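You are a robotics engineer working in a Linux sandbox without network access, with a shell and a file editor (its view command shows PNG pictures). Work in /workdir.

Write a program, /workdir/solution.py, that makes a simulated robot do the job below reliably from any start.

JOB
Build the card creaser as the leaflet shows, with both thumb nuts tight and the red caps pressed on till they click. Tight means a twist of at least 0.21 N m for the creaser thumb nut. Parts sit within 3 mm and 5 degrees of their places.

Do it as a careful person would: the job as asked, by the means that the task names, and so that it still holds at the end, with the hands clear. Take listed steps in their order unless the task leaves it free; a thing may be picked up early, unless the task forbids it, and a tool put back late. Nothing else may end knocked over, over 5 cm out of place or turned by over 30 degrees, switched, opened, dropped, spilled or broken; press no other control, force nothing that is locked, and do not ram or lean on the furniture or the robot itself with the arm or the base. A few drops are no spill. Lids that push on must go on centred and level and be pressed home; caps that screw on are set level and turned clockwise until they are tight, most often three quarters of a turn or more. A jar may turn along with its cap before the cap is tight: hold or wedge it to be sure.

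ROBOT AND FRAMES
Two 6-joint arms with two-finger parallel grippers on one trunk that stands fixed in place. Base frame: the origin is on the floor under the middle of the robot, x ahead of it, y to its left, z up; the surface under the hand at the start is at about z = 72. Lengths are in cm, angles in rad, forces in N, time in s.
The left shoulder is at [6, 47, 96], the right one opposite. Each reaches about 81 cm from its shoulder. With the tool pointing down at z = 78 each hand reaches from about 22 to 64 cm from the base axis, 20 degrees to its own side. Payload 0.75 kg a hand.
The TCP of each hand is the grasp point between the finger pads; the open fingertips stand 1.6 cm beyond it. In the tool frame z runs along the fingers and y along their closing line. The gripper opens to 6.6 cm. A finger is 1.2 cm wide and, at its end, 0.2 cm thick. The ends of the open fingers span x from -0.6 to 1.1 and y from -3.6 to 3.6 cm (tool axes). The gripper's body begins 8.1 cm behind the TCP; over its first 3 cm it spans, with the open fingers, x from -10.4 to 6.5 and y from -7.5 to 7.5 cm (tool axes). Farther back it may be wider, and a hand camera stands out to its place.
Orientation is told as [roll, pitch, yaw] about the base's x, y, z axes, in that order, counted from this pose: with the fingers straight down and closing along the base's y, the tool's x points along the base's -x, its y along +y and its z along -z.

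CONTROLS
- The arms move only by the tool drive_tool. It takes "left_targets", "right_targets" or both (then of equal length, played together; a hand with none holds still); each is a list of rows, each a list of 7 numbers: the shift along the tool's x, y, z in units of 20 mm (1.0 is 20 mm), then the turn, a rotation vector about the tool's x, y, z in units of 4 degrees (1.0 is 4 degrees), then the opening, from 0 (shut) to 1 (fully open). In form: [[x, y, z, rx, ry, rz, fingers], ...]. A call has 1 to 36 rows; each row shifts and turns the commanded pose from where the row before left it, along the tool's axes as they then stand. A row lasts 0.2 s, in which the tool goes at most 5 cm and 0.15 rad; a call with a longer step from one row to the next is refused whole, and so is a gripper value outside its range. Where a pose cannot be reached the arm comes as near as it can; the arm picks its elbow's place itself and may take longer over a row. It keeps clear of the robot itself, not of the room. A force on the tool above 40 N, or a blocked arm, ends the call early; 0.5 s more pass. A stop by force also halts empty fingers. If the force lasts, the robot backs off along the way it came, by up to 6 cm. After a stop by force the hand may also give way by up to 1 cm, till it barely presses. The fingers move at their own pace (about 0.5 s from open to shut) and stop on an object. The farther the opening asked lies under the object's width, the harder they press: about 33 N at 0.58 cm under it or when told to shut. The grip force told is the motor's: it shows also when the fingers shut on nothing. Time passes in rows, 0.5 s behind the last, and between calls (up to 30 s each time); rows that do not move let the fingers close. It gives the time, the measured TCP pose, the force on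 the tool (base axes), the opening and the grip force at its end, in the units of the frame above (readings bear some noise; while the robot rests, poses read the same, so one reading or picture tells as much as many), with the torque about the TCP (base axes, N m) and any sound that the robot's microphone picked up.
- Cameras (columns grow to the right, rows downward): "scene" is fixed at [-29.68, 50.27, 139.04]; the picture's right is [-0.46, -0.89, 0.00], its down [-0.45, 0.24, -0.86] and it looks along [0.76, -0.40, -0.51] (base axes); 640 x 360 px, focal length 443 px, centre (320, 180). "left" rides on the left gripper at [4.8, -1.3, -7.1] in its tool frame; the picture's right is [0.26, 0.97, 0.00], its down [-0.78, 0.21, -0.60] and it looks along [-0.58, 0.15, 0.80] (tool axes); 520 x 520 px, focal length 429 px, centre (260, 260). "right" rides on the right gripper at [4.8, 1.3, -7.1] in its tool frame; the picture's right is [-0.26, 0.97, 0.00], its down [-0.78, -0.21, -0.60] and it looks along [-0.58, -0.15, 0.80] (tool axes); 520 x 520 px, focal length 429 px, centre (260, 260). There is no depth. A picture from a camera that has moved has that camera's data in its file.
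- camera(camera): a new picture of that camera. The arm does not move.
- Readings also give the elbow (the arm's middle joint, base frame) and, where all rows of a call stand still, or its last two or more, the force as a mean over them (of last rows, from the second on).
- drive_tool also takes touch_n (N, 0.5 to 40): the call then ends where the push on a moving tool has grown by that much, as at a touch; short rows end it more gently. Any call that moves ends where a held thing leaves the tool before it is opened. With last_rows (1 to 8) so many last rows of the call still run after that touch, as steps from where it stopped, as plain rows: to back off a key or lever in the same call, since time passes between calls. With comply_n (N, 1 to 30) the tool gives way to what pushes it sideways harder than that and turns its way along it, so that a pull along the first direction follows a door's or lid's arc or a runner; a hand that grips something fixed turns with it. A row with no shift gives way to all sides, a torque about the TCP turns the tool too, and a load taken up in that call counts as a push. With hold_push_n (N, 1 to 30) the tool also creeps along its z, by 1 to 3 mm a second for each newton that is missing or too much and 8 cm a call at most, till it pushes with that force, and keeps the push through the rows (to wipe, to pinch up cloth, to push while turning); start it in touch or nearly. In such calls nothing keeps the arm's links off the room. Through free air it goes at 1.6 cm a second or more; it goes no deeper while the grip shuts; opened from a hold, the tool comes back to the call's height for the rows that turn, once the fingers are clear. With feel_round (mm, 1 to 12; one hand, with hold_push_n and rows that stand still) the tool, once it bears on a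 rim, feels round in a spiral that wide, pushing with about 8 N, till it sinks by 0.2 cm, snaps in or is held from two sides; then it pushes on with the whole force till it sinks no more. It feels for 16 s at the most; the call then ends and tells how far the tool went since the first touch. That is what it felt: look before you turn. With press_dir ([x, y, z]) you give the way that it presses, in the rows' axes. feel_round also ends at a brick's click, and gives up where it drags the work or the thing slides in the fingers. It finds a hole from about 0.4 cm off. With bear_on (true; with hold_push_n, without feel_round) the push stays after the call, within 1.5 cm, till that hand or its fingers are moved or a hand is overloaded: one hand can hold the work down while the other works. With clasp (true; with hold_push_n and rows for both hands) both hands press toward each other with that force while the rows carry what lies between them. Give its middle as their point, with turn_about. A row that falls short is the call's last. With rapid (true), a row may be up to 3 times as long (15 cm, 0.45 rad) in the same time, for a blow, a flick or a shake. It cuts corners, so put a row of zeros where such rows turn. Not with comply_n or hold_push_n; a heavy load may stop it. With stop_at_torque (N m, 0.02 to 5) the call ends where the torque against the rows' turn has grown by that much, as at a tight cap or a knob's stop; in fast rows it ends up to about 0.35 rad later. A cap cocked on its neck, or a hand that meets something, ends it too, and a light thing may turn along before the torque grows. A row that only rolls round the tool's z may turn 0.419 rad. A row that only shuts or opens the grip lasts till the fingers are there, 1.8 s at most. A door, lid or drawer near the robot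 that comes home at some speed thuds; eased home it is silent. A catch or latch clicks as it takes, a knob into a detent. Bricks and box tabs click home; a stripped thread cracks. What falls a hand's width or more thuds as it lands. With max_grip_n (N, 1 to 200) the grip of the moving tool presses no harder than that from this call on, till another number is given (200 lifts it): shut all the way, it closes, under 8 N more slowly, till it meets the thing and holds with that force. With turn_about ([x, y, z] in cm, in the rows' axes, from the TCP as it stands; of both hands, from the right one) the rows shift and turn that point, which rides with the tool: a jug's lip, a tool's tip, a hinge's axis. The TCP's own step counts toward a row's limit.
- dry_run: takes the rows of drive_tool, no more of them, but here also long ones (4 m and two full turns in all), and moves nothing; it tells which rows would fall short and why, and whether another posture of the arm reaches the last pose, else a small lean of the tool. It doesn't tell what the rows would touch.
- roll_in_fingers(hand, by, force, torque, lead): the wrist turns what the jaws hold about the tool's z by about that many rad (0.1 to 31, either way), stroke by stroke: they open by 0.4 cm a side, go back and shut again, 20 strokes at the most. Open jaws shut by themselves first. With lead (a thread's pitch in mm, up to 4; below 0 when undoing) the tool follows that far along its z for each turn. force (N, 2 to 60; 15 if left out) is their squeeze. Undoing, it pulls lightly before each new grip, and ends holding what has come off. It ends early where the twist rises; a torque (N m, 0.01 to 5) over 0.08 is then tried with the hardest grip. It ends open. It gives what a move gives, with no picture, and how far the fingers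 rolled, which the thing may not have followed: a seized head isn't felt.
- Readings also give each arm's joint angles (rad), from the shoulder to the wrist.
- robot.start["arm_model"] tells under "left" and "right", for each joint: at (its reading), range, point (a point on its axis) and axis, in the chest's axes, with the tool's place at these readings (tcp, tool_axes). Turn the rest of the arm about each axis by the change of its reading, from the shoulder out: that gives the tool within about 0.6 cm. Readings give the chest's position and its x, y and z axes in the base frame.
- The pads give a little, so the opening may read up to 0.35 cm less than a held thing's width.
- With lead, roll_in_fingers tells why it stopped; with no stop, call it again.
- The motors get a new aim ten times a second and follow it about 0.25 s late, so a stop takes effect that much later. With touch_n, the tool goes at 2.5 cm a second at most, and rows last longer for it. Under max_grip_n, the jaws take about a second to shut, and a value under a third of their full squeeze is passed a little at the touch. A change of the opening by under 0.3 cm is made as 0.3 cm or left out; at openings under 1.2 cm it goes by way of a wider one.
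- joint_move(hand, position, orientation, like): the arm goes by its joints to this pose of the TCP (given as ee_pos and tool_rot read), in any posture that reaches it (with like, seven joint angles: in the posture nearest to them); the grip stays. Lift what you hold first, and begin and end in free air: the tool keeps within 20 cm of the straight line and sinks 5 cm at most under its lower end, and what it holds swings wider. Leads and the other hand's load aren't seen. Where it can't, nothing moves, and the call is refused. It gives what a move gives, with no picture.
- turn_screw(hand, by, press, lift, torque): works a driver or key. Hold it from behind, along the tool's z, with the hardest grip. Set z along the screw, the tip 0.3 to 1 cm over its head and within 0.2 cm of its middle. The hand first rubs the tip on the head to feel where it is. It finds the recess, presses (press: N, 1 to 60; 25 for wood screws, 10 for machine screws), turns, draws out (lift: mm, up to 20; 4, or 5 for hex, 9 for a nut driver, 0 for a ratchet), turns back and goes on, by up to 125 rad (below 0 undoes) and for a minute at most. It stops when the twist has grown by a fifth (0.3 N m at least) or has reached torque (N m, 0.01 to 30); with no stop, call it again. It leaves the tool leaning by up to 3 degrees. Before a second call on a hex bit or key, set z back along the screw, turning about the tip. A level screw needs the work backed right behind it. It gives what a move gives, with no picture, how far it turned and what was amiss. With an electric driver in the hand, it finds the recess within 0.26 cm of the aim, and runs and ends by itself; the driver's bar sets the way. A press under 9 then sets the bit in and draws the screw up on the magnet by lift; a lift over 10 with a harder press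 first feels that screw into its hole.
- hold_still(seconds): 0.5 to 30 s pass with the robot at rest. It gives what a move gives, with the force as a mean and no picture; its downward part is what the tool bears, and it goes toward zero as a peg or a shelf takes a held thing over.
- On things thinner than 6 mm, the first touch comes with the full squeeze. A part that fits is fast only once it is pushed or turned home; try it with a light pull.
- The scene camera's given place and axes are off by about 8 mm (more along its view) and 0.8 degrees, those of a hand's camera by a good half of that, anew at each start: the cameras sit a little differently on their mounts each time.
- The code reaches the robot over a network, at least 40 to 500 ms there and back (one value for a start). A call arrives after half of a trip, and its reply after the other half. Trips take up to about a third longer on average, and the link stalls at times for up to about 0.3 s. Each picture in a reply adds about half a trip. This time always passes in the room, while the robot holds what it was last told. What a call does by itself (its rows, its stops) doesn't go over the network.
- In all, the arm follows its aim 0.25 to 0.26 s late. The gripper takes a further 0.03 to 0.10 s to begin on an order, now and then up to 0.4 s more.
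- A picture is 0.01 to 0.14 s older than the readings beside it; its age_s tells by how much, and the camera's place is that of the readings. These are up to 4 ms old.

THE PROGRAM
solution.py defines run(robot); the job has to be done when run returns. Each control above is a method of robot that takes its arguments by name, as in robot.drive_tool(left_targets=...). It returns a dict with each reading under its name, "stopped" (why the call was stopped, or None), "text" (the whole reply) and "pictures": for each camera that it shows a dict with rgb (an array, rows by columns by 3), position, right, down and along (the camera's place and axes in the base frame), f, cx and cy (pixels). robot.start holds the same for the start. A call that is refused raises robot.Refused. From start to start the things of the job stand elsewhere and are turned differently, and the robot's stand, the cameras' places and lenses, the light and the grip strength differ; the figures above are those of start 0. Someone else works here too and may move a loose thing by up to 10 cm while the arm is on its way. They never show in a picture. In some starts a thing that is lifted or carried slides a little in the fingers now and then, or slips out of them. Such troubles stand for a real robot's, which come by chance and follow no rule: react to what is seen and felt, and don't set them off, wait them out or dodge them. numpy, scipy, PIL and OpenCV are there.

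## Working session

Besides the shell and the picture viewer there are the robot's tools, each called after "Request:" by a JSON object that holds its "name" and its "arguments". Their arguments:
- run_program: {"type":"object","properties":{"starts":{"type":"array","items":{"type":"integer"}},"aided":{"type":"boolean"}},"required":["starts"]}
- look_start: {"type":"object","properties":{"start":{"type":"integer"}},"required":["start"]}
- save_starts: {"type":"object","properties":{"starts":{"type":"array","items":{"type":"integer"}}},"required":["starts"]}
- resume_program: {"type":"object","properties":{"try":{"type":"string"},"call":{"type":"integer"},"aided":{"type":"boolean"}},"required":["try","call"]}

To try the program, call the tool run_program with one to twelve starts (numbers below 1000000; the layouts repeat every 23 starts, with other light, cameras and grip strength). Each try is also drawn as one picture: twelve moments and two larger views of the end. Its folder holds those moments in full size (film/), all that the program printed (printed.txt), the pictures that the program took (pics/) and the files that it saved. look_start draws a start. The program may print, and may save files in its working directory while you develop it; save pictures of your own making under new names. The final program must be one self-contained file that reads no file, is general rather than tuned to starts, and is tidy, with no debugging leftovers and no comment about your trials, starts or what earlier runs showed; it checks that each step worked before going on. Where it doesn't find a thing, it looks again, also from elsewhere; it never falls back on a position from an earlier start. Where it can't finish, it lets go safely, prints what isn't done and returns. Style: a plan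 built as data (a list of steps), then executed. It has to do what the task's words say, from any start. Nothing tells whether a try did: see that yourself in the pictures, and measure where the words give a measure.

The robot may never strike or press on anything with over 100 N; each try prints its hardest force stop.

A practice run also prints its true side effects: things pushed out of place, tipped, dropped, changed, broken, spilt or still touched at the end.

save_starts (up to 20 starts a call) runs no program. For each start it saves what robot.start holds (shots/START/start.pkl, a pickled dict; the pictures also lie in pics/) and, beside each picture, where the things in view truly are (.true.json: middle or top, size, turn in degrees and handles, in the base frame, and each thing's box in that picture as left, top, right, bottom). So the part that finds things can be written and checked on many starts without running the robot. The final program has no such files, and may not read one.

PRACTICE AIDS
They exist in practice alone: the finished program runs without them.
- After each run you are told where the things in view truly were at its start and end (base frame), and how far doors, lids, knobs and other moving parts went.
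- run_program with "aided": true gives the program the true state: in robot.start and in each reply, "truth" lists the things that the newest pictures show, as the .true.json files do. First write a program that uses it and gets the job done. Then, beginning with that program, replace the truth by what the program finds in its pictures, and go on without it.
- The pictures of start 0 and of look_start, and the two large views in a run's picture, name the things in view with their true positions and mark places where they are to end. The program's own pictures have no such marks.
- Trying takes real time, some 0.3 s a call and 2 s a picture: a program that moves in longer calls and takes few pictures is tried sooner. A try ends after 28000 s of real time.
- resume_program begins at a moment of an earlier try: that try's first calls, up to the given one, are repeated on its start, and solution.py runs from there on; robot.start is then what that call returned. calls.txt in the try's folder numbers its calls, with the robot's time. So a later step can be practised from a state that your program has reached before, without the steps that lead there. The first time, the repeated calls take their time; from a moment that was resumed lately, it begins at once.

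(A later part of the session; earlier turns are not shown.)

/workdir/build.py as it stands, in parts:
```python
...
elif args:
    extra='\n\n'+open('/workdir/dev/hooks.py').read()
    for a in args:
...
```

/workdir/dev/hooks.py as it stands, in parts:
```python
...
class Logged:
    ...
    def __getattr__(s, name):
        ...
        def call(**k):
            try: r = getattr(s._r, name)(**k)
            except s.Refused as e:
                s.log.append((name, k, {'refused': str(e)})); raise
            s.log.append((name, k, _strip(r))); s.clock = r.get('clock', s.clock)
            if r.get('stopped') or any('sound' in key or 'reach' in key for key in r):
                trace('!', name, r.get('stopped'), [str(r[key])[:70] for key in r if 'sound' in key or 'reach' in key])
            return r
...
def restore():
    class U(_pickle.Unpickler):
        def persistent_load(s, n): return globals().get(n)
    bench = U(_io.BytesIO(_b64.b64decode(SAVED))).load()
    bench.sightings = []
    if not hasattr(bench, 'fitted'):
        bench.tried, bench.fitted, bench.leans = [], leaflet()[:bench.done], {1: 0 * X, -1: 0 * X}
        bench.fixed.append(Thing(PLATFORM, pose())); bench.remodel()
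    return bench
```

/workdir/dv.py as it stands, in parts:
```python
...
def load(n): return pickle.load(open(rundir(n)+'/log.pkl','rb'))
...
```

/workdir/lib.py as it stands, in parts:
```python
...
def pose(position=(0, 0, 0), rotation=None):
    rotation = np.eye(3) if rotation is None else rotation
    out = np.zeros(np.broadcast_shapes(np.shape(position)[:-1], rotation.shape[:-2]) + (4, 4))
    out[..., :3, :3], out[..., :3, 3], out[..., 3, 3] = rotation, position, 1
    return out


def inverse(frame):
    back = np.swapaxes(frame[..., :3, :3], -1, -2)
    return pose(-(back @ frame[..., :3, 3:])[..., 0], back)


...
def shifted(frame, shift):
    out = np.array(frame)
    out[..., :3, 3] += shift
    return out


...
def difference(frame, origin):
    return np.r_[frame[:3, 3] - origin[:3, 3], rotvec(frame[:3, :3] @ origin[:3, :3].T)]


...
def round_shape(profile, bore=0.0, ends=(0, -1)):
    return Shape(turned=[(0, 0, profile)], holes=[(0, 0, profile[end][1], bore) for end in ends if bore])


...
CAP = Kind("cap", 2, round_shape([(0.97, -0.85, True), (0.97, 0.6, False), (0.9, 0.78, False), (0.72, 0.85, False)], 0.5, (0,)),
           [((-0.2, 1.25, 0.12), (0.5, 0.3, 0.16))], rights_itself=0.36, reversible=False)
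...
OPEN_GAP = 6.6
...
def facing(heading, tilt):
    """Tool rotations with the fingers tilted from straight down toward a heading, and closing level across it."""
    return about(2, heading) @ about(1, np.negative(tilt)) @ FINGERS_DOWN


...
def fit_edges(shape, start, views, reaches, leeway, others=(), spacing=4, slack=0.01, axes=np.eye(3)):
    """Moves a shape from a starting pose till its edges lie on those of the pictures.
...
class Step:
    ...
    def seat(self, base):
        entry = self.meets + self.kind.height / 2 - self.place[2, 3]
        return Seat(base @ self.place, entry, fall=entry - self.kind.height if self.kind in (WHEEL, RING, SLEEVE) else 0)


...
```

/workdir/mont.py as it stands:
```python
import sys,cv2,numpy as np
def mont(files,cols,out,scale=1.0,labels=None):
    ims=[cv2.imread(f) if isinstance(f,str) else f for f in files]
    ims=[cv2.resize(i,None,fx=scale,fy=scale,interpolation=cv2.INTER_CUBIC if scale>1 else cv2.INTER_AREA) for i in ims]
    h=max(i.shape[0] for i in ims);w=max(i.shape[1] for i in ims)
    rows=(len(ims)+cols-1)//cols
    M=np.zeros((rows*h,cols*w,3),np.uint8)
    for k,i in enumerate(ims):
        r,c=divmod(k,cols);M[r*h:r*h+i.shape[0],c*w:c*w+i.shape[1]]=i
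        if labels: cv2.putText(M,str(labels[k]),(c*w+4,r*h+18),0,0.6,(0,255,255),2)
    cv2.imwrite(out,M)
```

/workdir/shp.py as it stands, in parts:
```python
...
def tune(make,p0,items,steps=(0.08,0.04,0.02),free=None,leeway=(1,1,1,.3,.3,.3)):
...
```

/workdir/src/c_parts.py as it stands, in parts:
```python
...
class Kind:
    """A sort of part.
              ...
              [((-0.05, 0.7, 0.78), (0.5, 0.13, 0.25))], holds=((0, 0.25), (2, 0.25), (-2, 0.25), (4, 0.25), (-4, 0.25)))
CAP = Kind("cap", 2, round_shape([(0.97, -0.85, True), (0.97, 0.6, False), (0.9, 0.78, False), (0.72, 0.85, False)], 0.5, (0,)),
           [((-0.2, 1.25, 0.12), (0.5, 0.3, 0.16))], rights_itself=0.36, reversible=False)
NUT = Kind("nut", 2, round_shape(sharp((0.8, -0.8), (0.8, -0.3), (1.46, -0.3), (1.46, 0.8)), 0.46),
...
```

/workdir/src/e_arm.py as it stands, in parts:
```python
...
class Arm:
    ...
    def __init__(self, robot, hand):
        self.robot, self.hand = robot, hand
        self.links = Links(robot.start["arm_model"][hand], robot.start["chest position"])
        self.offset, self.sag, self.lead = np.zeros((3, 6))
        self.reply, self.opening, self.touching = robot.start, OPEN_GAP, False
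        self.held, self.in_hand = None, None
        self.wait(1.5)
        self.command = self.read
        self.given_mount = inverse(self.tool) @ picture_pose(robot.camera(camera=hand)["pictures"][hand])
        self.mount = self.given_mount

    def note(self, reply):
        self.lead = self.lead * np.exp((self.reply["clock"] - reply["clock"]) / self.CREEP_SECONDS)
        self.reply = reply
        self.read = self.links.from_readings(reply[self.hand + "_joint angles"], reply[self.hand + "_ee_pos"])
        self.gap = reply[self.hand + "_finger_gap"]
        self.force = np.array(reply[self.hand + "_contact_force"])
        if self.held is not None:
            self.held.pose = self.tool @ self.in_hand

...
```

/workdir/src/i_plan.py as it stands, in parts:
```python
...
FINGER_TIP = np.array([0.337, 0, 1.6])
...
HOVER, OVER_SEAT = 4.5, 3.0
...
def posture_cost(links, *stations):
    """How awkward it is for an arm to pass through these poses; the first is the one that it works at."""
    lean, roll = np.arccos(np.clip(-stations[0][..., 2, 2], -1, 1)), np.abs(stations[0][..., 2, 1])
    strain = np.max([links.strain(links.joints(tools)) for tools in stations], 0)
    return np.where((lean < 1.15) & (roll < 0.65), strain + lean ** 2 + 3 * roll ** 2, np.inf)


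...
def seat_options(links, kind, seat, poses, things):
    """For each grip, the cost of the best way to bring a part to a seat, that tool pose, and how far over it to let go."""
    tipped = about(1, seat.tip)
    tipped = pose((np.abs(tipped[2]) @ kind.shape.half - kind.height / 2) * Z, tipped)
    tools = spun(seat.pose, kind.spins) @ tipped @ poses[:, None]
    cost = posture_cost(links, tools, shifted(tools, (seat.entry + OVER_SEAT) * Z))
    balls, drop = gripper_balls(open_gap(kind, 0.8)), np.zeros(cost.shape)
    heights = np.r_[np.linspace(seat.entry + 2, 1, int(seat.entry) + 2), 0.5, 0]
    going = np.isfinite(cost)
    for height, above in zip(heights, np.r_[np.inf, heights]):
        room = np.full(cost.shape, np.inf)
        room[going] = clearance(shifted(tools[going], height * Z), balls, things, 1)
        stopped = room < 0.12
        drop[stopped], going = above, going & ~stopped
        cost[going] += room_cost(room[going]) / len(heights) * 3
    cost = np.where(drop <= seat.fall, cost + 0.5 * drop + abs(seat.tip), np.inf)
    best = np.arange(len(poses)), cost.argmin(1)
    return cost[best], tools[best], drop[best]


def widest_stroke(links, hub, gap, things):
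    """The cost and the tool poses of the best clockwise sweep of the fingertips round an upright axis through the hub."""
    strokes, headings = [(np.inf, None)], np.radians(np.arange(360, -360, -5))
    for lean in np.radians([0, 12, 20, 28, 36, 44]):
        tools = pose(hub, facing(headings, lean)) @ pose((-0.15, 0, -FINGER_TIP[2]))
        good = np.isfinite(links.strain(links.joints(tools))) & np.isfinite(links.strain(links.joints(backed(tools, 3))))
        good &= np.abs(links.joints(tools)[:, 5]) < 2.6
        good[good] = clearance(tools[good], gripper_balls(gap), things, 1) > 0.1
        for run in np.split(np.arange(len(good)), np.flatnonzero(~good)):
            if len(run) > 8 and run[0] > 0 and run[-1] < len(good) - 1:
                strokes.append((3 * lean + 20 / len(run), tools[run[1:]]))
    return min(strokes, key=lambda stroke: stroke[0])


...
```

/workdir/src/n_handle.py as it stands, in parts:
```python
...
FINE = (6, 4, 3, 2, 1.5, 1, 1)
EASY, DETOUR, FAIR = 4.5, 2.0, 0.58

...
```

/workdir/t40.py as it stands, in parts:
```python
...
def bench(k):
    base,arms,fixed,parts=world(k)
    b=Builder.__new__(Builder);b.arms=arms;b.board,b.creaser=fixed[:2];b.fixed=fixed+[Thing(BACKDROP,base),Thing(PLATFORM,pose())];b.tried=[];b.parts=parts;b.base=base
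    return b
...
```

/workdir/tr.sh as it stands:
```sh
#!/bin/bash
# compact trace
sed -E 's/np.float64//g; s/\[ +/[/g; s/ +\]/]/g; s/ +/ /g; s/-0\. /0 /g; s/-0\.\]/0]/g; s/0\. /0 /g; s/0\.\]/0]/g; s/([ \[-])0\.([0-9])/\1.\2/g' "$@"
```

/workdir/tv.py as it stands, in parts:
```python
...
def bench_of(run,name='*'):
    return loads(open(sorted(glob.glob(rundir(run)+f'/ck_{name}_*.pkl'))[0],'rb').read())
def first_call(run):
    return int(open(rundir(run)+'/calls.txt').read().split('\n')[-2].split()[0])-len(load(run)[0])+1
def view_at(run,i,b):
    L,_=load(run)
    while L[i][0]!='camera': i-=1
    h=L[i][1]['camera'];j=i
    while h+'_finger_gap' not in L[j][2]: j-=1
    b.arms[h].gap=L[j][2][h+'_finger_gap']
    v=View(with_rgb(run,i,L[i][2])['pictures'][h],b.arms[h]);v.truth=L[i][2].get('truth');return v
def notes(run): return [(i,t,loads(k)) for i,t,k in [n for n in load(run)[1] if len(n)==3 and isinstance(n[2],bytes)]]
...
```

Request:
{"name": "resume_program", "arguments": {"try": "033_start9", "call": 822, "aided": true}}

```text
start 9: the program ran to its end; ended at 2449 s after 219 calls; force stops 0; side effects: none; picture: runs/035_start9/film.png
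truly, at the start (base frame, cm): steel axle middle [51.0, -26.5, 79.0], turned -90.0 degrees; steel axle middle [51.0, -32.5, 79.0], turned -90.0 degrees; creasing wheel middle [30.3, 18.9, 73.9], turned -1.0 degrees; spacer ring middle [30.4, 2.6, 73.9], turned -100.0 degrees; creasing wheel middle [28.5, -4.0, 73.9], turned 85.0 degrees; spacer ring middle [56.4, 10.2, 73.9], turned -163.0 degrees; creasing wheel middle [43.2, 6.4, 73.9], turned -170.0 degrees; spacer ring middle [42.8, 16.6, 73.9], turned 118.0 degrees; creasing wheel middle [41.1, 22.7, 73.9], turned 8.0 degrees; spacer ring middle [56.8, 23.5, 73.9], turned -169.0 degrees; creasing wheel middle [50.2, 21.0, 73.9], turned 111.0 degrees; spacer ring middle [56.8, -3.9, 73.9], turned 160.0 degrees; post sleeve middle [30.0, -12.5, 76.8], turned 82.0 degrees; post sleeve middle [61.4, -10.1, 73.1], turned -86.0 degrees; bridge plate middle [51.5, -9.0, 73.7], turned -90.0 degrees; feed guide middle [51.0, -39.0, 77.8], turned -90.0 degrees
truly, at the end (base frame, cm): steel axle middle [40.5, -10.2, 78.9], turned -53.0 degrees; creasing wheel middle [40.5, -5.8, 78.5], turned 156.0 degrees; creasing wheel middle [40.4, -5.8, 75.7], turned 118.0 degrees; creasing wheel middle [40.5, -10.1, 79.9], turned -137.0 degrees; creasing wheel middle [40.5, -10.2, 77.1], turned 100.0 degrees; spacer ring middle [40.5, -10.2, 81.3], turned -60.0 degrees; creasing wheel middle [40.5, -5.8, 81.3], turned 113.0 degrees; post sleeve middle [40.4, -0.5, 78.6], turned 97.0 degrees; post sleeve middle [40.4, -15.5, 78.6], turned 158.0 degrees; bridge plate middle [40.5, -7.9, 82.6], turned -90.0 degrees; feed guide middle [35.7, -9.3, 77.7], turned -90.0 degrees; creaser thumb nut middle [40.5, -15.5, 84.6], turned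 124.0 degrees; creaser thumb nut middle [32.3, -44.4, 74.0], turned -40.0 degrees; axle cap middle [40.4, -5.8, 84.2], turned -8.0 degrees; axle cap middle [70.2, -6.1, 73.0], turned -128.0 degrees; creaser base middle [38.8, -8.0, 79.0], turned -90.0 degrees
truly, parts that move: red carton top front flap turns from 90 (shut) to 0 (open) degrees: -52.8 at the start, -52.8 to -52.8 on the way, -52.8 at the end; plain carton top front flap turns from 90 (shut) to 0 (open) degrees: 2 at the start, 2 to 2 on the way, 2 at the end
```

```bash
cd /workdir && ./tr.sh runs/035_start9/trace.txt | cut -c1-170 | grep -v -E "examine|held|rethink|shut"
```

```text
829 1989s nut .70 296 [-.01 -.03 .72] [([40.5, -15.5, 84.7], -168.0, 0, [83.9, 85.5])]
831 1995s ! drive_tool stopped in row 12 (right hand): the torque grew by the amount asked; the commanded pose is now the measured one []
831 1995s turned 8 [-.02 0 -.22 0 0 -.01] [-.5 -.9 0] [.08 -.01 -.05] 2.74 29.50
833 1996s [([40.5, -15.5, 84.6], 151.0, 0, [83.8, 85.4])]
836 1999s twist 10.00 -1828.01 [.02 .15 .01] [.01 .06 .03] [-.02 0 -.22] [([40.5, -15.5, 84.6], 149.0, 0, [83.8, 85.4])]
839 2002s twist 9.00 -1777.01 [.12 .03 .05] [.15 -.02 .04] [-.02 .02 -.22] [([40.5, -15.5, 84.6], 146.0, 0, [83.8, 85.4])]
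842 2006s twist 14.00 -1732.01 [.12 .04 .03] [.07 .06 .04] [-.01 .03 -.22] [([40.5, -15.5, 84.6], 144.0, 0, [83.8, 85.4])]
845 2009s twist 13.00 -1681.01 [.02 .1 .04] [.01 .06 .04] [0 .03 -.22] [([40.5, -15.5, 84.6], 141.0, 0, [83.8, 85.4])]
848 2012s twist 11.00 -1629.01 [.01 .18 .04] [.01 .09 0] [0 .04 -.22] [([40.5, -15.5, 84.6], 138.0, 0, [83.8, 85.4])]
851 2016s twist 9.00 -1577.01 [-.05 .18 0] [.02 .1 .03] [.01 .05 -.23] [([40.5, -15.5, 84.6], 135.0, 0, [83.8, 85.4])]
854 2019s twist 8.00 -1526.01 [-.01 .17 .03] [.02 .07 .03] [.02 .05 -.21] [([40.5, -15.5, 84.6], 132.0, 0, [83.8, 85.4])]
857 2022s twist 18.00 -1486.01 [-.04 -.09 .08] [.04 -.14 .06] [.03 .06 -.21] [([40.5, -15.5, 84.6], 130.0, 0, [83.8, 85.4])]
860 2025s twist 9.00 -1427.01 [.01 .11 0] [.09 .05 .02] [.04 .07 -.21] [([40.4, -15.5, 84.6], 126.0, 0, [83.8, 85.4])]
863 2029s twist 8.00 -1376.01 [.01 .16 .03] [.05 .11 .03] [.05 .08 -.21] [([40.4, -15.5, 84.6], 124.0, 0, [83.8, 85.4])]
866 2035s == left cap .41 right
877 2066s at pick [.03 -.09 0 0 -.01 .01] [.8 -.1 2.]
878 2068s gripped 1.89 30.00 [.04 -.09 0 -.01 0 .01]
881 2073s seat .38 1.05 .00 .00 1.52
884 2080s creaser .77 283 [-.1 -.01 .05 0 0 0]
887 2087s over [.02 .03 1.36 0 .01 0] [-4.5 -5.3 -.1] [.09 -.07 0] 1.89 30.40
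888 2089s nudged [.09 .07 1.03 0 0 0] [-2.5 -2.7 3.4] [-.11 .04 -.03] 1.89 29.80
889 2092s nudged [.21 .17 1.02 0 0 0] [-4.6 -4.8 6.6] [.05 -.05 .01] 1.89 29.60
890 2096s nudged [.18 .08 .41 -.01 .01 0] [.3 1.5 6.2] [-.06 .08 -.02] 1.87 30.20
892 2098s [([40.6, -5.7, 84.3], -7.0, 2, [83.4, 85.3])]
893 2100s press 3 [.13 .04 .41 -.01 .01 0] [-1.9 -3.3 6.2] [-.04 0 -.01] 1.87 30.10
894 2102s press 6 [.18 .06 .38 -.01 .01 0] [-4.7 -5.1 11.9] [.08 -.04 -.03] 1.87 29.80
895 2104s press 9 [.18 .05 .38 -.01 .01 0] [-2.1 -1.8 13.1] [.1 .02 -.01] 1.87 30.70
896 2106s press 12 [.14 .01 .26 -.01 .02 0] [3.1 3.2 18.4] [-.15 .07 -.02] 1.87 29.70
897 2108s press 15 [.14 .01 .25 -.01 .02 0] [-2.7 -3.9 18.8] [-.02 0 -.02] 1.87 29.80
898 2109s press 18 [.13 .01 .25 -.01 .02 0] [-3.3 -4.9 21.2] [.1 0 0] 1.87 30.30
899 2111s press 21 [.11 -.01 .19 -.01 .02 0] [-1.4 -1.9 23.5] [.03 -.02 0] 1.87 30.20
900 2113s press 24 [.14 -.03 .15 -.01 .02 0] [-2.5 -2.7 25.5] [.07 .02 -.03] 1.87 29.70
902 2114s [([40.5, -5.8, 84.2], -8.0, 1, [83.3, 85.1])]
907 2125s free [([40.5, -5.8, 84.2], -8.0, 0, [83.3, 85.1])]
909 2126s creaser .65 440 [-.05 .01 .07 0 0 0]
909 2126s check .77 89 [-.03 -.02 .32 0 .01 0]
909 2126s == right cap .57 right
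915 2142s setback the cap lies otherwise than it seemed to
915 2142s == right cap 6.20 right
929 2192s at pick [.08 .01 .02 -.01 -.01 0] [-5.9 -1.8 .7]
930 2194s gripped 1.91 30.20 [.07 .01 .01 -.01 -.02 0]
933 2199s seat 4.68 .00 0 .00 .42
940 2226s put [.23 .19 .1 .01 0 0] [-.3 -.8 1.]
942 2230s == right cap 2.54 right
954 2258s at pick [-.01 .09 .04 0 .01 0] [-3. -.2 2.6]
955 2259s gripped 1.85 29.80 [-.02 .1 .04 0 0 0]
958 2264s seat 2.08 1.05 .00 .00 55.79
962 2278s creaser .30 108 [.02 -.02 .02 0 0 0]
965 2283s creaser .00 0 [0 0 0 0 0 0]
972 2300s over [-.05 0 1.29 .01 -.01 0] [2. 2.9 -3.6] [.04 -.01 .05] 1.85 30.00
973 2304s nudged [.07 -.01 1.15 .01 -.02 0] [-1.5 -1.8 5.] [-.09 -.01 -.11] 1.85 29.90
974 2308s nudged [.1 .12 1.17 .01 -.03 .01] [-1.8 -4.8 10.7] [.01 .11 .04] 1.85 30.10
975 2313s nudged [.22 .14 1.07 0 -.04 .01] [-2.1 -4. 11.1] [-.17 -.02 .01] 1.85 29.90
977 2314s [([41.0, -10.2, 85.0], -168.0, 5, [84.0, 86.0])]
979 2316s [([41.0, -10.2, 85.0], -168.0, 6, [84.0, 86.0])]
983 2322s free []
986 2329s above [-.03 -.01 -.04 0 .01 0] [.1 .5 2.] [-.08 -.05 -.04] .00 21.00
987 2331s on [-.09 -.05 -.86 0 .01 0] [-.3 -2.1 .6] [-.01 .03 -.07] .00 20.60
988 2333s press 3 [-.22 .08 -1.15 0 .01 0] [-.4 .8 1.4] [-.09 -.08 -.04] .00 20.80
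989 2335s press 6 [-.38 .09 -1.42 0 .01 .01] [-1. 0 4.4] [.01 -.03 -.04] .00 21.10
990 2337s press 9 [-.58 .13 -1.74 -.01 .02 .01] [-2.1 -1.3 5.7] [0 -.01 .06] .00 20.70
991 2338s press 12 [-.72 .14 -1.95 -.01 .02 .01] [-2.5 1.5 8.1] [-.08 -.03 -.12] .00 20.40
992 2340s press 15 [-.73 .14 -1.96 -.01 .02 .01] [-1.9 2.6 11.5] [-.09 -.09 -.11] .00 20.50
993 2342s press 18 [-.73 .17 -1.97 -.01 .02 .02] [-1.8 3. 15.9] [-.1 -.13 -.1] .00 20.10
994 2344s press 21 [-.72 .2 -1.97 -.01 .02 .02] [-2.6 -2.4 18.4] [-.02 -.14 .1] .00 21.00
995 2346s press 24 [-.74 .1 -1.97 -.01 .02 .02] [-1.5 -1.9 20.8] [-.06 -.09 .11] .00 20.90
996 2348s press 27 [-.72 .18 -1.97 -.01 .02 .02] [-1.4 1. 23.5] [-.05 -.17 0] .00 20.30
997 2350s press 30 [-.72 .18 -1.98 -.01 .02 .02] [-1.5 2.4 27.9] [-.01 -.08 -.06] .00 20.50
998 2351s press 33 [-.72 .18 -1.98 -.01 .02 .02] [0 3.1 30.2] [-.12 -.15 -.1] .00 20.40
1002 2363s free []
1004 2365s creaser .30 18 [.13 -.06 .02 0 0 0]
1004 2365s check .00 0 [0 0 0 0 0 0]
1004 2365s == feed guide .11 right
1013 2384s at pick [-.11 .03 -.06 0 .01 0] [-2.2 -.2 1.3]
1014 2385s gripped .40 30.20 [-.1 .03 -.06 0 .01 0]
1017 2390s seat .08 1.35 .00 .00 10.97
1020 2402s creaser .70 432 [-.09 .06 .08 0 .01 .01]
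1026 2417s push 0 [.05 .03 .32 0] [.29 .18 -.14 .01 0 .01] [-4.2 -4.7 6.8]
1031 2430s push 1 [.03 .04 .35 0] [.08 -.04 -.68 -.01 .01 0] [-1.9 -2.3 1.4]
1032 2432s nudged [.12 .04 .49 0 .01 0] [-.6 -1.5 4.3] [-.18 .15 -.04] .40 29.90
1033 2435s nudged [.05 -.01 .08 0 .01 0] [-2.3 -1.6 1.1] [0 -.09 .02] .40 30.00
1034 2438s nudged [.1 .04 -.05 0 .01 0] [-1.1 -1.1 2.1] [-.12 .06 -.01] .40 29.50
1035 2440s nudged [.12 .05 -.1 0 .01 0] [-2.6 -3.9 9.1] [-.23 .22 0] .40 30.50
1037 2441s [([35.7, -9.2, 77.7], -90.0, 1, [73.7, 81.7])]
1041 2449s creaser .57 486 [-.09 .07 .04 0 .01 .01]
1041 2449s check .89 187 [.05 -.09 -.08 .02 0 0]
1041 2449s [([35.7, -9.3, 77.7], -90.0, 1, [73.7, 81.7])]
```

View /workdir/start0/pics/000_scene.png

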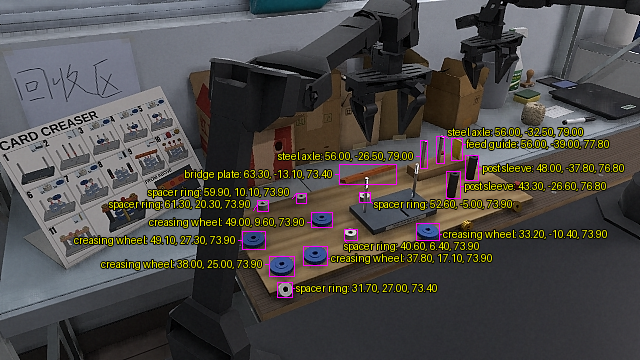

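```bash
cd /workdir && python3 -c "
from dv import *
L,_=load('035_start9')
keys={}
for i,(n,k,r) in enumerate(L):
    for key in r:
        if not key.startswith(('left_','right_')): keys.setdefault(key,[]).append(i+822)
print({k:(len(v),v[:6]) for k,v in keys.items()})
for i in range(888,901):
    t=L[i-822][2].get('text','')
    print(i,[l for l in t.split('\n') if not l.startswith(('left_','right_','chest','clock'))])
"; python3 - <<'EOF'
import cv2,glob
fs=sorted(glob.glob('/workdir/runs/035_start9/pics/*right.png'))
print(len(fs),[f.split('/')[-1] for f in fs[10:]])
EOF
```

```text
{'stopped': (220, [822, 823, 824, 825, 826, 827]), 'text': (220, [822, 823, 824, 825, 826, 827]), 'clock': (175, [822, 823, 824, 825, 826, 827]), 'chest position': (175, [822, 823, 824, 825, 826, 827]), 'chest axes': (175, [822, 823, 824, 825, 826, 827]), 'taken': (46, [822, 829, 833, 836, 839, 842]), 'truth': (220, [822, 823, 824, 825, 826, 827]), 'pictures': (220, [822, 823, 824, 825, 826, 827]), 'arm_model': (1, [822]), "right joints allow a turn about the tool's z of": (129, [823, 824, 825, 826, 827, 830]), 'stopped in row 12 (right hand)': (1, [831]), 'heard': (1, [896])}
888 ["right joints allow a turn about the tool's z of: [2.967, -3.142]"]
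889 ["right joints allow a turn about the tool's z of: [2.967, -3.142]"]
890 ["right joints allow a turn about the tool's z of: [2.967, -3.142]"]
891 []
892 ['taken']
893 ["right joints allow a turn about the tool's z of: [2.967, -3.142]"]
894 ["right joints allow a turn about the tool's z of: [2.967, -3.142]"]
895 ["right joints allow a turn about the tool's z of: [2.967, -3.142]"]
896 ["right joints allow a turn about the tool's z of: [2.967, -3.142]", 'heard: snap']
897 ["right joints allow a turn about the tool's z of: [2.967, -3.142]"]
898 ["right joints allow a turn about the tool's z of: [2.967, -3.142]"]
899 ["right joints allow a turn about the tool's z of: [2.967, -3.142]"]
900 ["right joints allow a turn about the tool's z of: [2.967, -3.142]"]
46 ['1055_right.png', '1059_right.png', '1078_right.png', '1080_right.png', '1083_right.png', '1086_right.png', '1093_right.png', '1096_right.png', '1114_right.png', '1118_right.png', '895_right.png', '902_right.png', '906_right.png', '909_right.png', '912_right.png', '915_right.png', '918_right.png', '921_right.png', '924_right.png', '927_right.png', '930_right.png', '933_right.png', '936_right.png', '942_right.png', '945_right.png', '948_right.png', '954_right.png', '958_right.png', '966_right.png', '976_right.png', '981_right.png', '983_right.png', '986_right.png', '989_right.png', '993_right.png', '996_right.png']
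```

View /workdir/runs/035_start9/film.png

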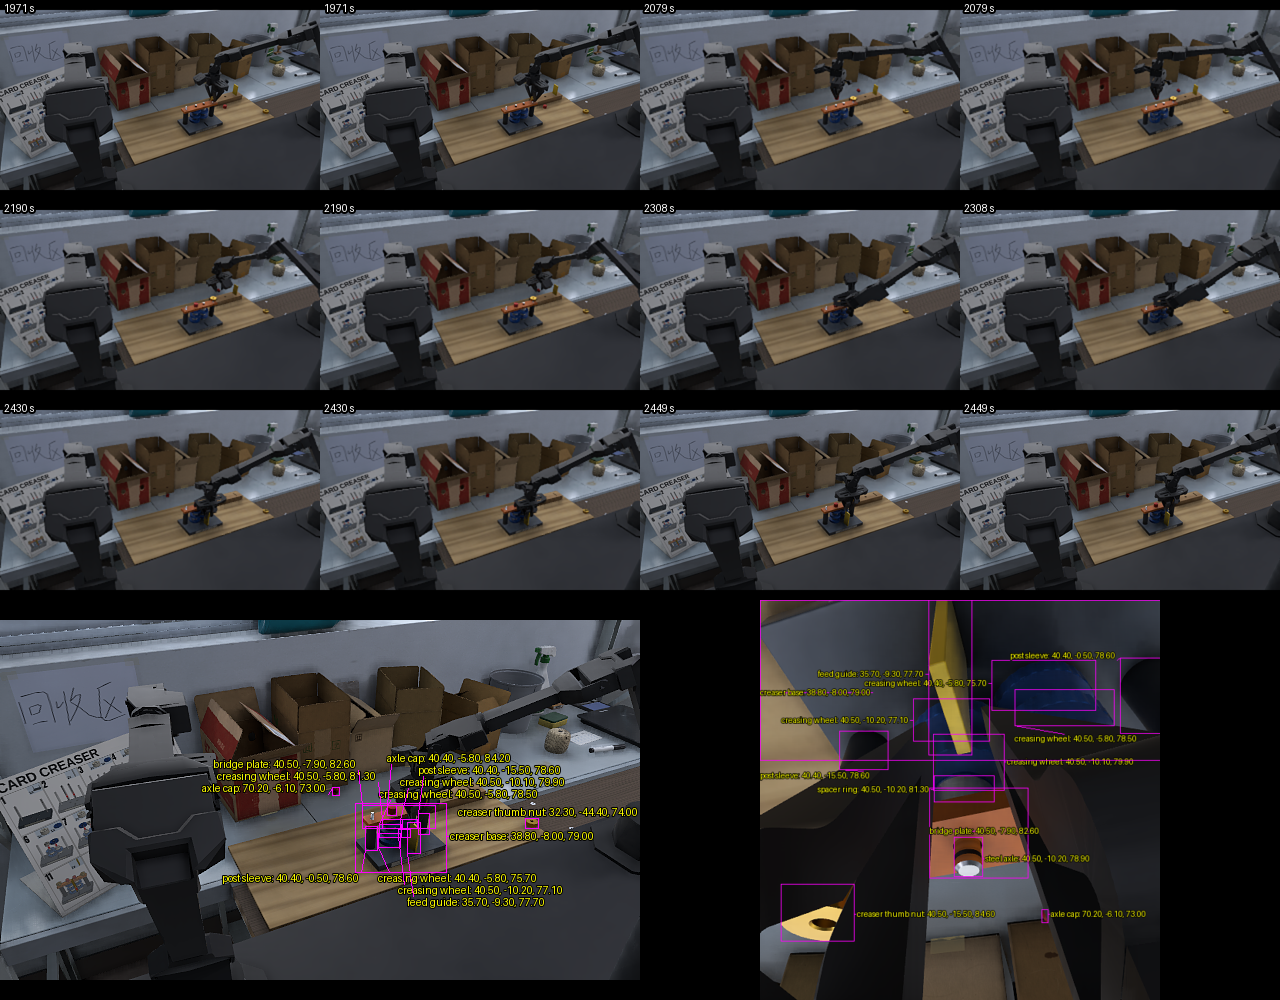

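```bash
cd /workdir && ./tr.sh runs/035_start9/trace.txt | cut -c1-170 | grep -E "^(9[3-6][0-9]) .*(held|examine|rethink)"; python3 tv.py 035_start9 962 976 884 && echo ok
```

```text
933 2199s held 1.91 .73 119 [-.05 -.01 .09 0 .03 0]
938 2221s held 1.91 .70 119 [.01 0 -.02 0 -.01 .01]
945 2234s examine cap .90 [.13 -.26 -.09 .15 0 -.03]
948 2241s rethink .90 [.05 .04 .05 0 -.02 -.02]
952 2252s examine cap .89 [-.01 .05 .08 0 0 -.01]
958 2264s held 1.85 .85 71 [.09 -.01 -.25 0 -.05 0]
962 2278s held 1.85 .85 71 [.04 .01 -.12 0 0 0]
ok
```

View /workdir/v/a.png

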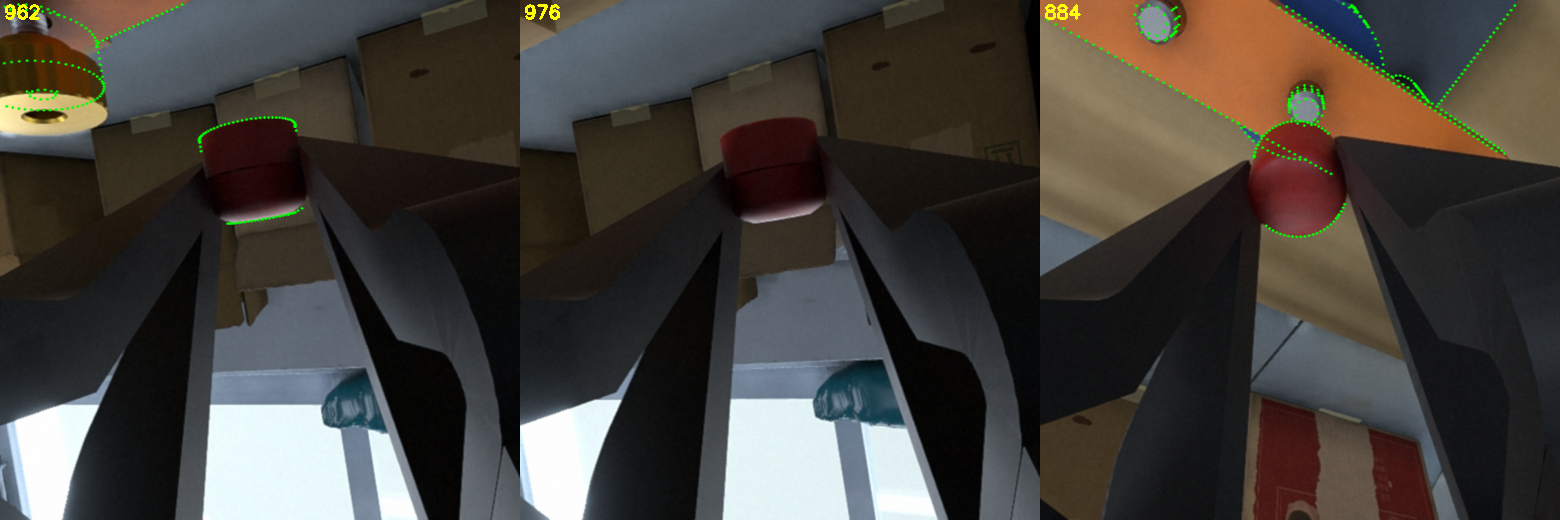

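```bash
cd /workdir && cat shp.py | head -40; python3 - <<'EOF'
from tv import *
run='035_start9';b=bench_of(run);off=first_call(run)
ims=[]
for c,cx,cy in ((976,254,170),(933,258,180),(948,260,205)):
    v=view_at(run,c-off,b);im=np.clip((v.image/255)**0.5*255,0,255).astype(np.uint8)
    ims.append(cv2.resize(im[cy-70:cy+70,cx-70:cx+70],(420,420),interpolation=cv2.INTER_CUBIC))
cv2.imwrite('v/a.png',np.hstack(ims)[...,::-1])
EOF
```

```text
from sv import *
def tune(make,p0,items,steps=(0.08,0.04,0.02),free=None,leeway=(1,1,1,.3,.3,.3)):
    "items: list of [pose,views,others]"
    p=dict(p0)
    def ev(p,keep=False):
        s=make(**p);t=0
        for it in items:
            f=fit_edges(s,it[0],it[1],(1.5,1),leeway,it[2],spacing=3);t+=f.support
            if keep: it[0]=f.pose
        return t/len(items)
    best=ev(p,True);print('start',round(best,3))
    for st in steps:
        for k in free or p0:
            for d in(st,-st):
                moved=False
                for _ in range(6):
                    q=dict(p);q[k]+=d;e=ev(q)
                    if e>best+0.001: p,best,moved=q,e,True
                    else: break
                if moved: break
        best=ev(p,True)
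    print(round(best,3),{k:round(v,3) for k,v in p.items()});return p
```

View /workdir/v/a.png

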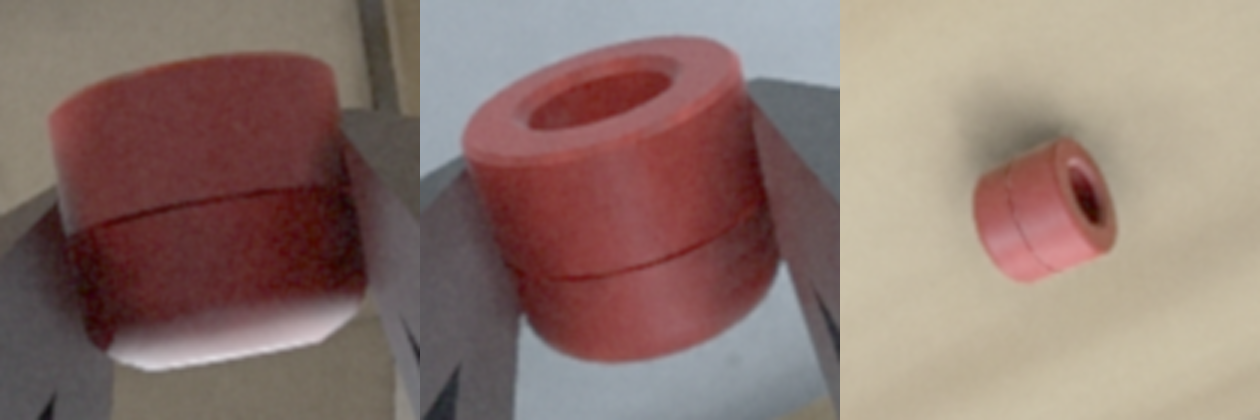

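```bash
cd /workdir && cat > t43.py <<'EOF'
from tv import *
from shp import tune
run='035_start9';b=bench_of(run);off=first_call(run);N=notes(run)
print([(j+off,t) for j,t,k in N if t in('examine','rethink','held','check')])
def item(calls,at):
    p=[k['pose'] for j,t,k in N if j+off==at and k.get('shape') is CAP.shape][-1]
    return [p,[view_at(run,c-off,b) for c in calls],[]]
items=[item((945,948,952),952),item((976,),962),item((933,),933),item((884,),884)]
ex=[j+off for j,t,k in N if t in('examine','rethink') and j+off<880]
items.append(item(ex,ex[-1]))
def make(h,c1,c2,r2,bore,r=0.985): return round_shape([(r,-h,True),(r,h-c1,False),(r-0.35*(r-r2),h-c2,False),(r2,h,False)],bore,(0,))
p=tune(make,dict(h=0.88,c1=0.25,c2=0.07,r2=0.72,bore=0.5),items,steps=(0.04,0.02,0.01))
s=make(**p)
v=items[1][1][0];print(difference(inverse(v.tool)@items[1][0],inverse(v.tool)@[k['pose'] for j,t,k in N if j+off==962 and k.get('shape') is CAP.shape][-1]))
for it in items: print(fit_edges(s,it[0],it[1],(1.5,1),(1,1,1,.3,.3,.3)).support, it[0][:3,3], (inverse(it[1][0].tool)@it[0])[:3,3])
EOF
python3 t43.py
```

```text
[(869, 'examine'), (872, 'rethink'), (875, 'examine'), (881, 'held'), (884, 'held'), (909, 'check'), (912, 'examine'), (915, 'rethink'), (919, 'examine'), (922, 'rethink'), (926, 'examine'), (933, 'held'), (938, 'held'), (945, 'examine'), (948, 'rethink'), (952, 'examine'), (958, 'held'), (962, 'held'), (1004, 'check'), (1007, 'examine'), (1010, 'examine'), (1017, 'held'), (1020, 'held'), (1041, 'check')]Traceback (most recent call last):
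  File "/workdir/t43.py", line 8, in <module>
    items=[item((945,948,952),952),item((976,),962),item((933,),933),item((884,),884)]
           ~~~~^^^^^^^^^^^^^^^^^^^
  File "/workdir/t43.py", line 6, in item
    p=[k['pose'] for j,t,k in N if j+off==at and k.get('shape') is CAP.shape][-1]
      ~~~~~~~~~~~~~~~~~~~~~~~~~~~~~~~~~~~~~~~~~~~~~~~~~~~~~~~~~~~~~~~~~~~~~~~^^^^
IndexError: list index out of range
```

```bash
cd /workdir && sed -i "s/ and k.get('shape') is CAP.shape/ and t!='creaser'/g" t43.py && python3 t43.py | tail -9
```

```text
[(869, 'examine'), (872, 'rethink'), (875, 'examine'), (881, 'held'), (884, 'held'), (909, 'check'), (912, 'examine'), (915, 'rethink'), (919, 'examine'), (922, 'rethink'), (926, 'examine'), (933, 'held'), (938, 'held'), (945, 'examine'), (948, 'rethink'), (952, 'examine'), (958, 'held'), (962, 'held'), (1004, 'check'), (1007, 'examine'), (1010, 'examine'), (1017, 'held'), (1020, 'held'), (1041, 'check')]
start 0.63
0.695 {'h': 0.84, 'c1': 0.21, 'c2': 0.08, 'r2': 0.68, 'bore': 0.44}
[ 0.01  -0.012  0.081 -0.061  0.07   0.078]
0.7223578916196977 [ 37.845 -25.18   74.121] [-5.724 -1.413 11.287]
0.06801082150561087 [ 41.03  -10.542  87.957] [ 2.127 -4.49   2.042]
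0.8421733272416448 [ 61.891 -37.441  76.557] [0.23  0.008 1.387]
0.9930331902118417 [41.065 -6.18  88.188] [0.31  0.003 1.139]
0.848296033283887 [ 45.348 -28.395  74.019] [-5.443 -1.648 11.614]
```

```bash
cd /workdir && cat > t43.py <<'EOF'
from tv import *
from shp import tune
run='035_start9';b=bench_of(run);off=first_call(run);N=notes(run)
def note(at): return [k for j,t,k in N if j+off==at and t!='creaser'][-1]
def item(calls,at): return [note(at)['pose'],[view_at(run,c-off,b) for c in calls],[]]
items=[item((945,948,952),952),item((958,),958),item((933,),933),item((884,),884),item((869,872,875),875),item((919,922,926),926)]
def make(h,r,c0,c1,c2,r2,bore): return round_shape([(r-c0,-h,False),(r,c0-h,False),(r,h-c1,False),(r-0.35*(r-r2),h-c2,False),(r2,h,False)],bore,(0,))
def report(s):
    for it,at in zip(items,(952,958,933,884,875,926)):
        f=fit_edges(s,it[0],it[1],(3,2,1.5,1),(.3,.3,.3,.1,.1,.1),slack=0.01 if len(it[1])==1 else 2)
        print(at,round(f.support,2), np.round(difference(inverse(it[1][0].tool)@f.pose,inverse(it[1][0].tool)@note(at).get('start',f.pose))[:3],2),round(f.pose[2,3],2))
report(CAP.shape)
p=tune(make,dict(h=0.88,r=0.99,c0=0.04,c1=0.25,c2=0.07,r2=0.72,bore=0.5),items,steps=(0.04,0.02,0.01),free=['c0','c1','c2','r2','bore','r'],leeway=(.3,.3,.3,.1,.1,.1))
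report(make(**p))
EOF
python3 t43.py
```

```text
952 0.87 [ 0.06  0.01 -0.07] 74.11
958 0.85 [ 0.1  -0.01 -0.26] 78.41
933 0.74 [-0.05 -0.01  0.09] 76.43
884 0.95 [ 0.06  0.01 -0.07] 88.28
875 0.89 [ 0.04 -0.03 -0.07] 74.16
926 0.81 [ 0.07 -0.02 -0.06] 72.93
start 0.776
0.882 {'h': 0.88, 'r': 0.98, 'c0': 0.06, 'c1': 0.25, 'c2': 0.11, 'r2': 0.64, 'bore': 0.59}
952 0.88 [ 0.06 -0.   -0.05] 74.09
958 0.96 [ 0.09 -0.01 -0.23] 78.38
933 0.96 [ 0.    0.01 -0.06] 76.6
884 0.99 [ 0.03 -0.01 -0.02] 88.23
875 0.9 [ 0.02 -0.03  0.  ] 74.09
926 0.88 [ 0.08 -0.03 -0.07] 72.94
```

```bash
cd /workdir && python3 - <<'EOF'
import re
def sub(f,a,b):
    s=open(f).read(); assert s.count(a)==1,(f,a,s.count(a)); open(f,'w').write(s.replace(a,b))
sub('src/c_parts.py','''CAP = Kind("cap", 2, round_shape([(0.97, -0.85, True), (0.97, 0.6, False), (0.9, 0.78, False), (0.72, 0.85, False)], 0.5, (0,)),
''','''CAP = Kind("cap", 2, round_shape([(r, z, False) for r, z in ((0.92, -0.9), (0.98, -0.84), (0.98, 0.63), (0.86, 0.78), (0.64, 0.9))],
                                 0.59, (0,)),
''')
sub('src/e_arm.py','''        self.force = np.array(reply[self.hand + "_contact_force"])
''','''        self.force, self.twist = np.array(reply[self.hand + "_contact_force"]), reply[self.hand + "_torque"][2]
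        self.snapped |= "snap" in str(reply.get("heard")) or "click" in str(reply.get("heard"))
''')
sub('src/e_arm.py','''        self.reply, self.opening, self.touching = robot.start, OPEN_GAP, False
''','''        self.reply, self.opening, self.touching, self.snapped = robot.start, OPEN_GAP, False, False
''')
sub('src/i_plan.py','''    cost = posture_cost(links, tools, shifted(tools, (seat.entry + OVER_SEAT) * Z))
''','''    cost = posture_cost(links, tools, shifted(tools, (seat.entry + OVER_SEAT) * Z))
    cost += 6 * bool(seat.entry) * np.maximum(np.arccos(np.clip(-tools[..., 2, 2], -1, 1)) - 0.55, 0)
''')
sub('src/i_plan.py','''        tools = pose(hub, facing(headings, lean)) @ pose((-0.15, 0, -FINGER_TIP[2]))
''','''        tools = pose(hub + 0.5 * np.sin(lean) * Z, facing(headings, lean)) @ pose((-0.15, 0, -FINGER_TIP[2]))
''')
sub('src/n_handle.py','EASY, DETOUR, FAIR = 4.5, 2.0, 0.58','EASY, DETOUR, FAIR = 3.3, 2.0, 0.58')
s=open('dev/hooks.py').read()
s=s.replace("'sound' in key","'heard' in key").replace("    bench.sightings = []\n","    bench.sightings = []\n    for arm in bench.arms.values(): arm.snapped = False\n    if not hasattr(bench, 'placed'): bench.placed = None\n")
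open('dev/hooks.py','w').write(s)
EOF
grep -h " check " runs/028_start*/trace.txt | ./tr.sh | awk '{print $4,$5,$6,$7,$8}' | sort -n | head -14; grep -h " creaser " runs/028_start*/trace.txt | ./tr.sh | awk '{print $4,$5,$6,$7,$8}' | sort -n | head -8;  grep -h " creaser " runs/028_start*/trace.txt | wc -l
```

```text
.00 0 [0 0 0
.00 0 [0 0 0
.39 228 [-.2 0 .12
.50 225 [-.16 -.06 .07
.65 103 [-.02 .15 -.11
.67 120 [-.13 -.07 -.02
.70 188 [-.01 -.05 .04
.73 143 [.06 -.21 .08
.76 208 [.06 .14 -.07
.77 56 [0 .03 .09
.78 181 [.12 -.12 .05
.78 198 [.02 .06 .05
.78 211 [.02 .07 .11
.78 226 [-.01 -.06 .01
.29 237 [.13 .06 .03
.34 292 [.2 -.11 -.02
.37 441 [.2 -.13 -.05
.38 151 [.16 -.24 -.02
.38 461 [.34 -.16 -.1
.40 195 [.23 .17 -.03
.43 420 [.17 -.1 -.03
.53 397 [.04 -.19 -.05
100
```

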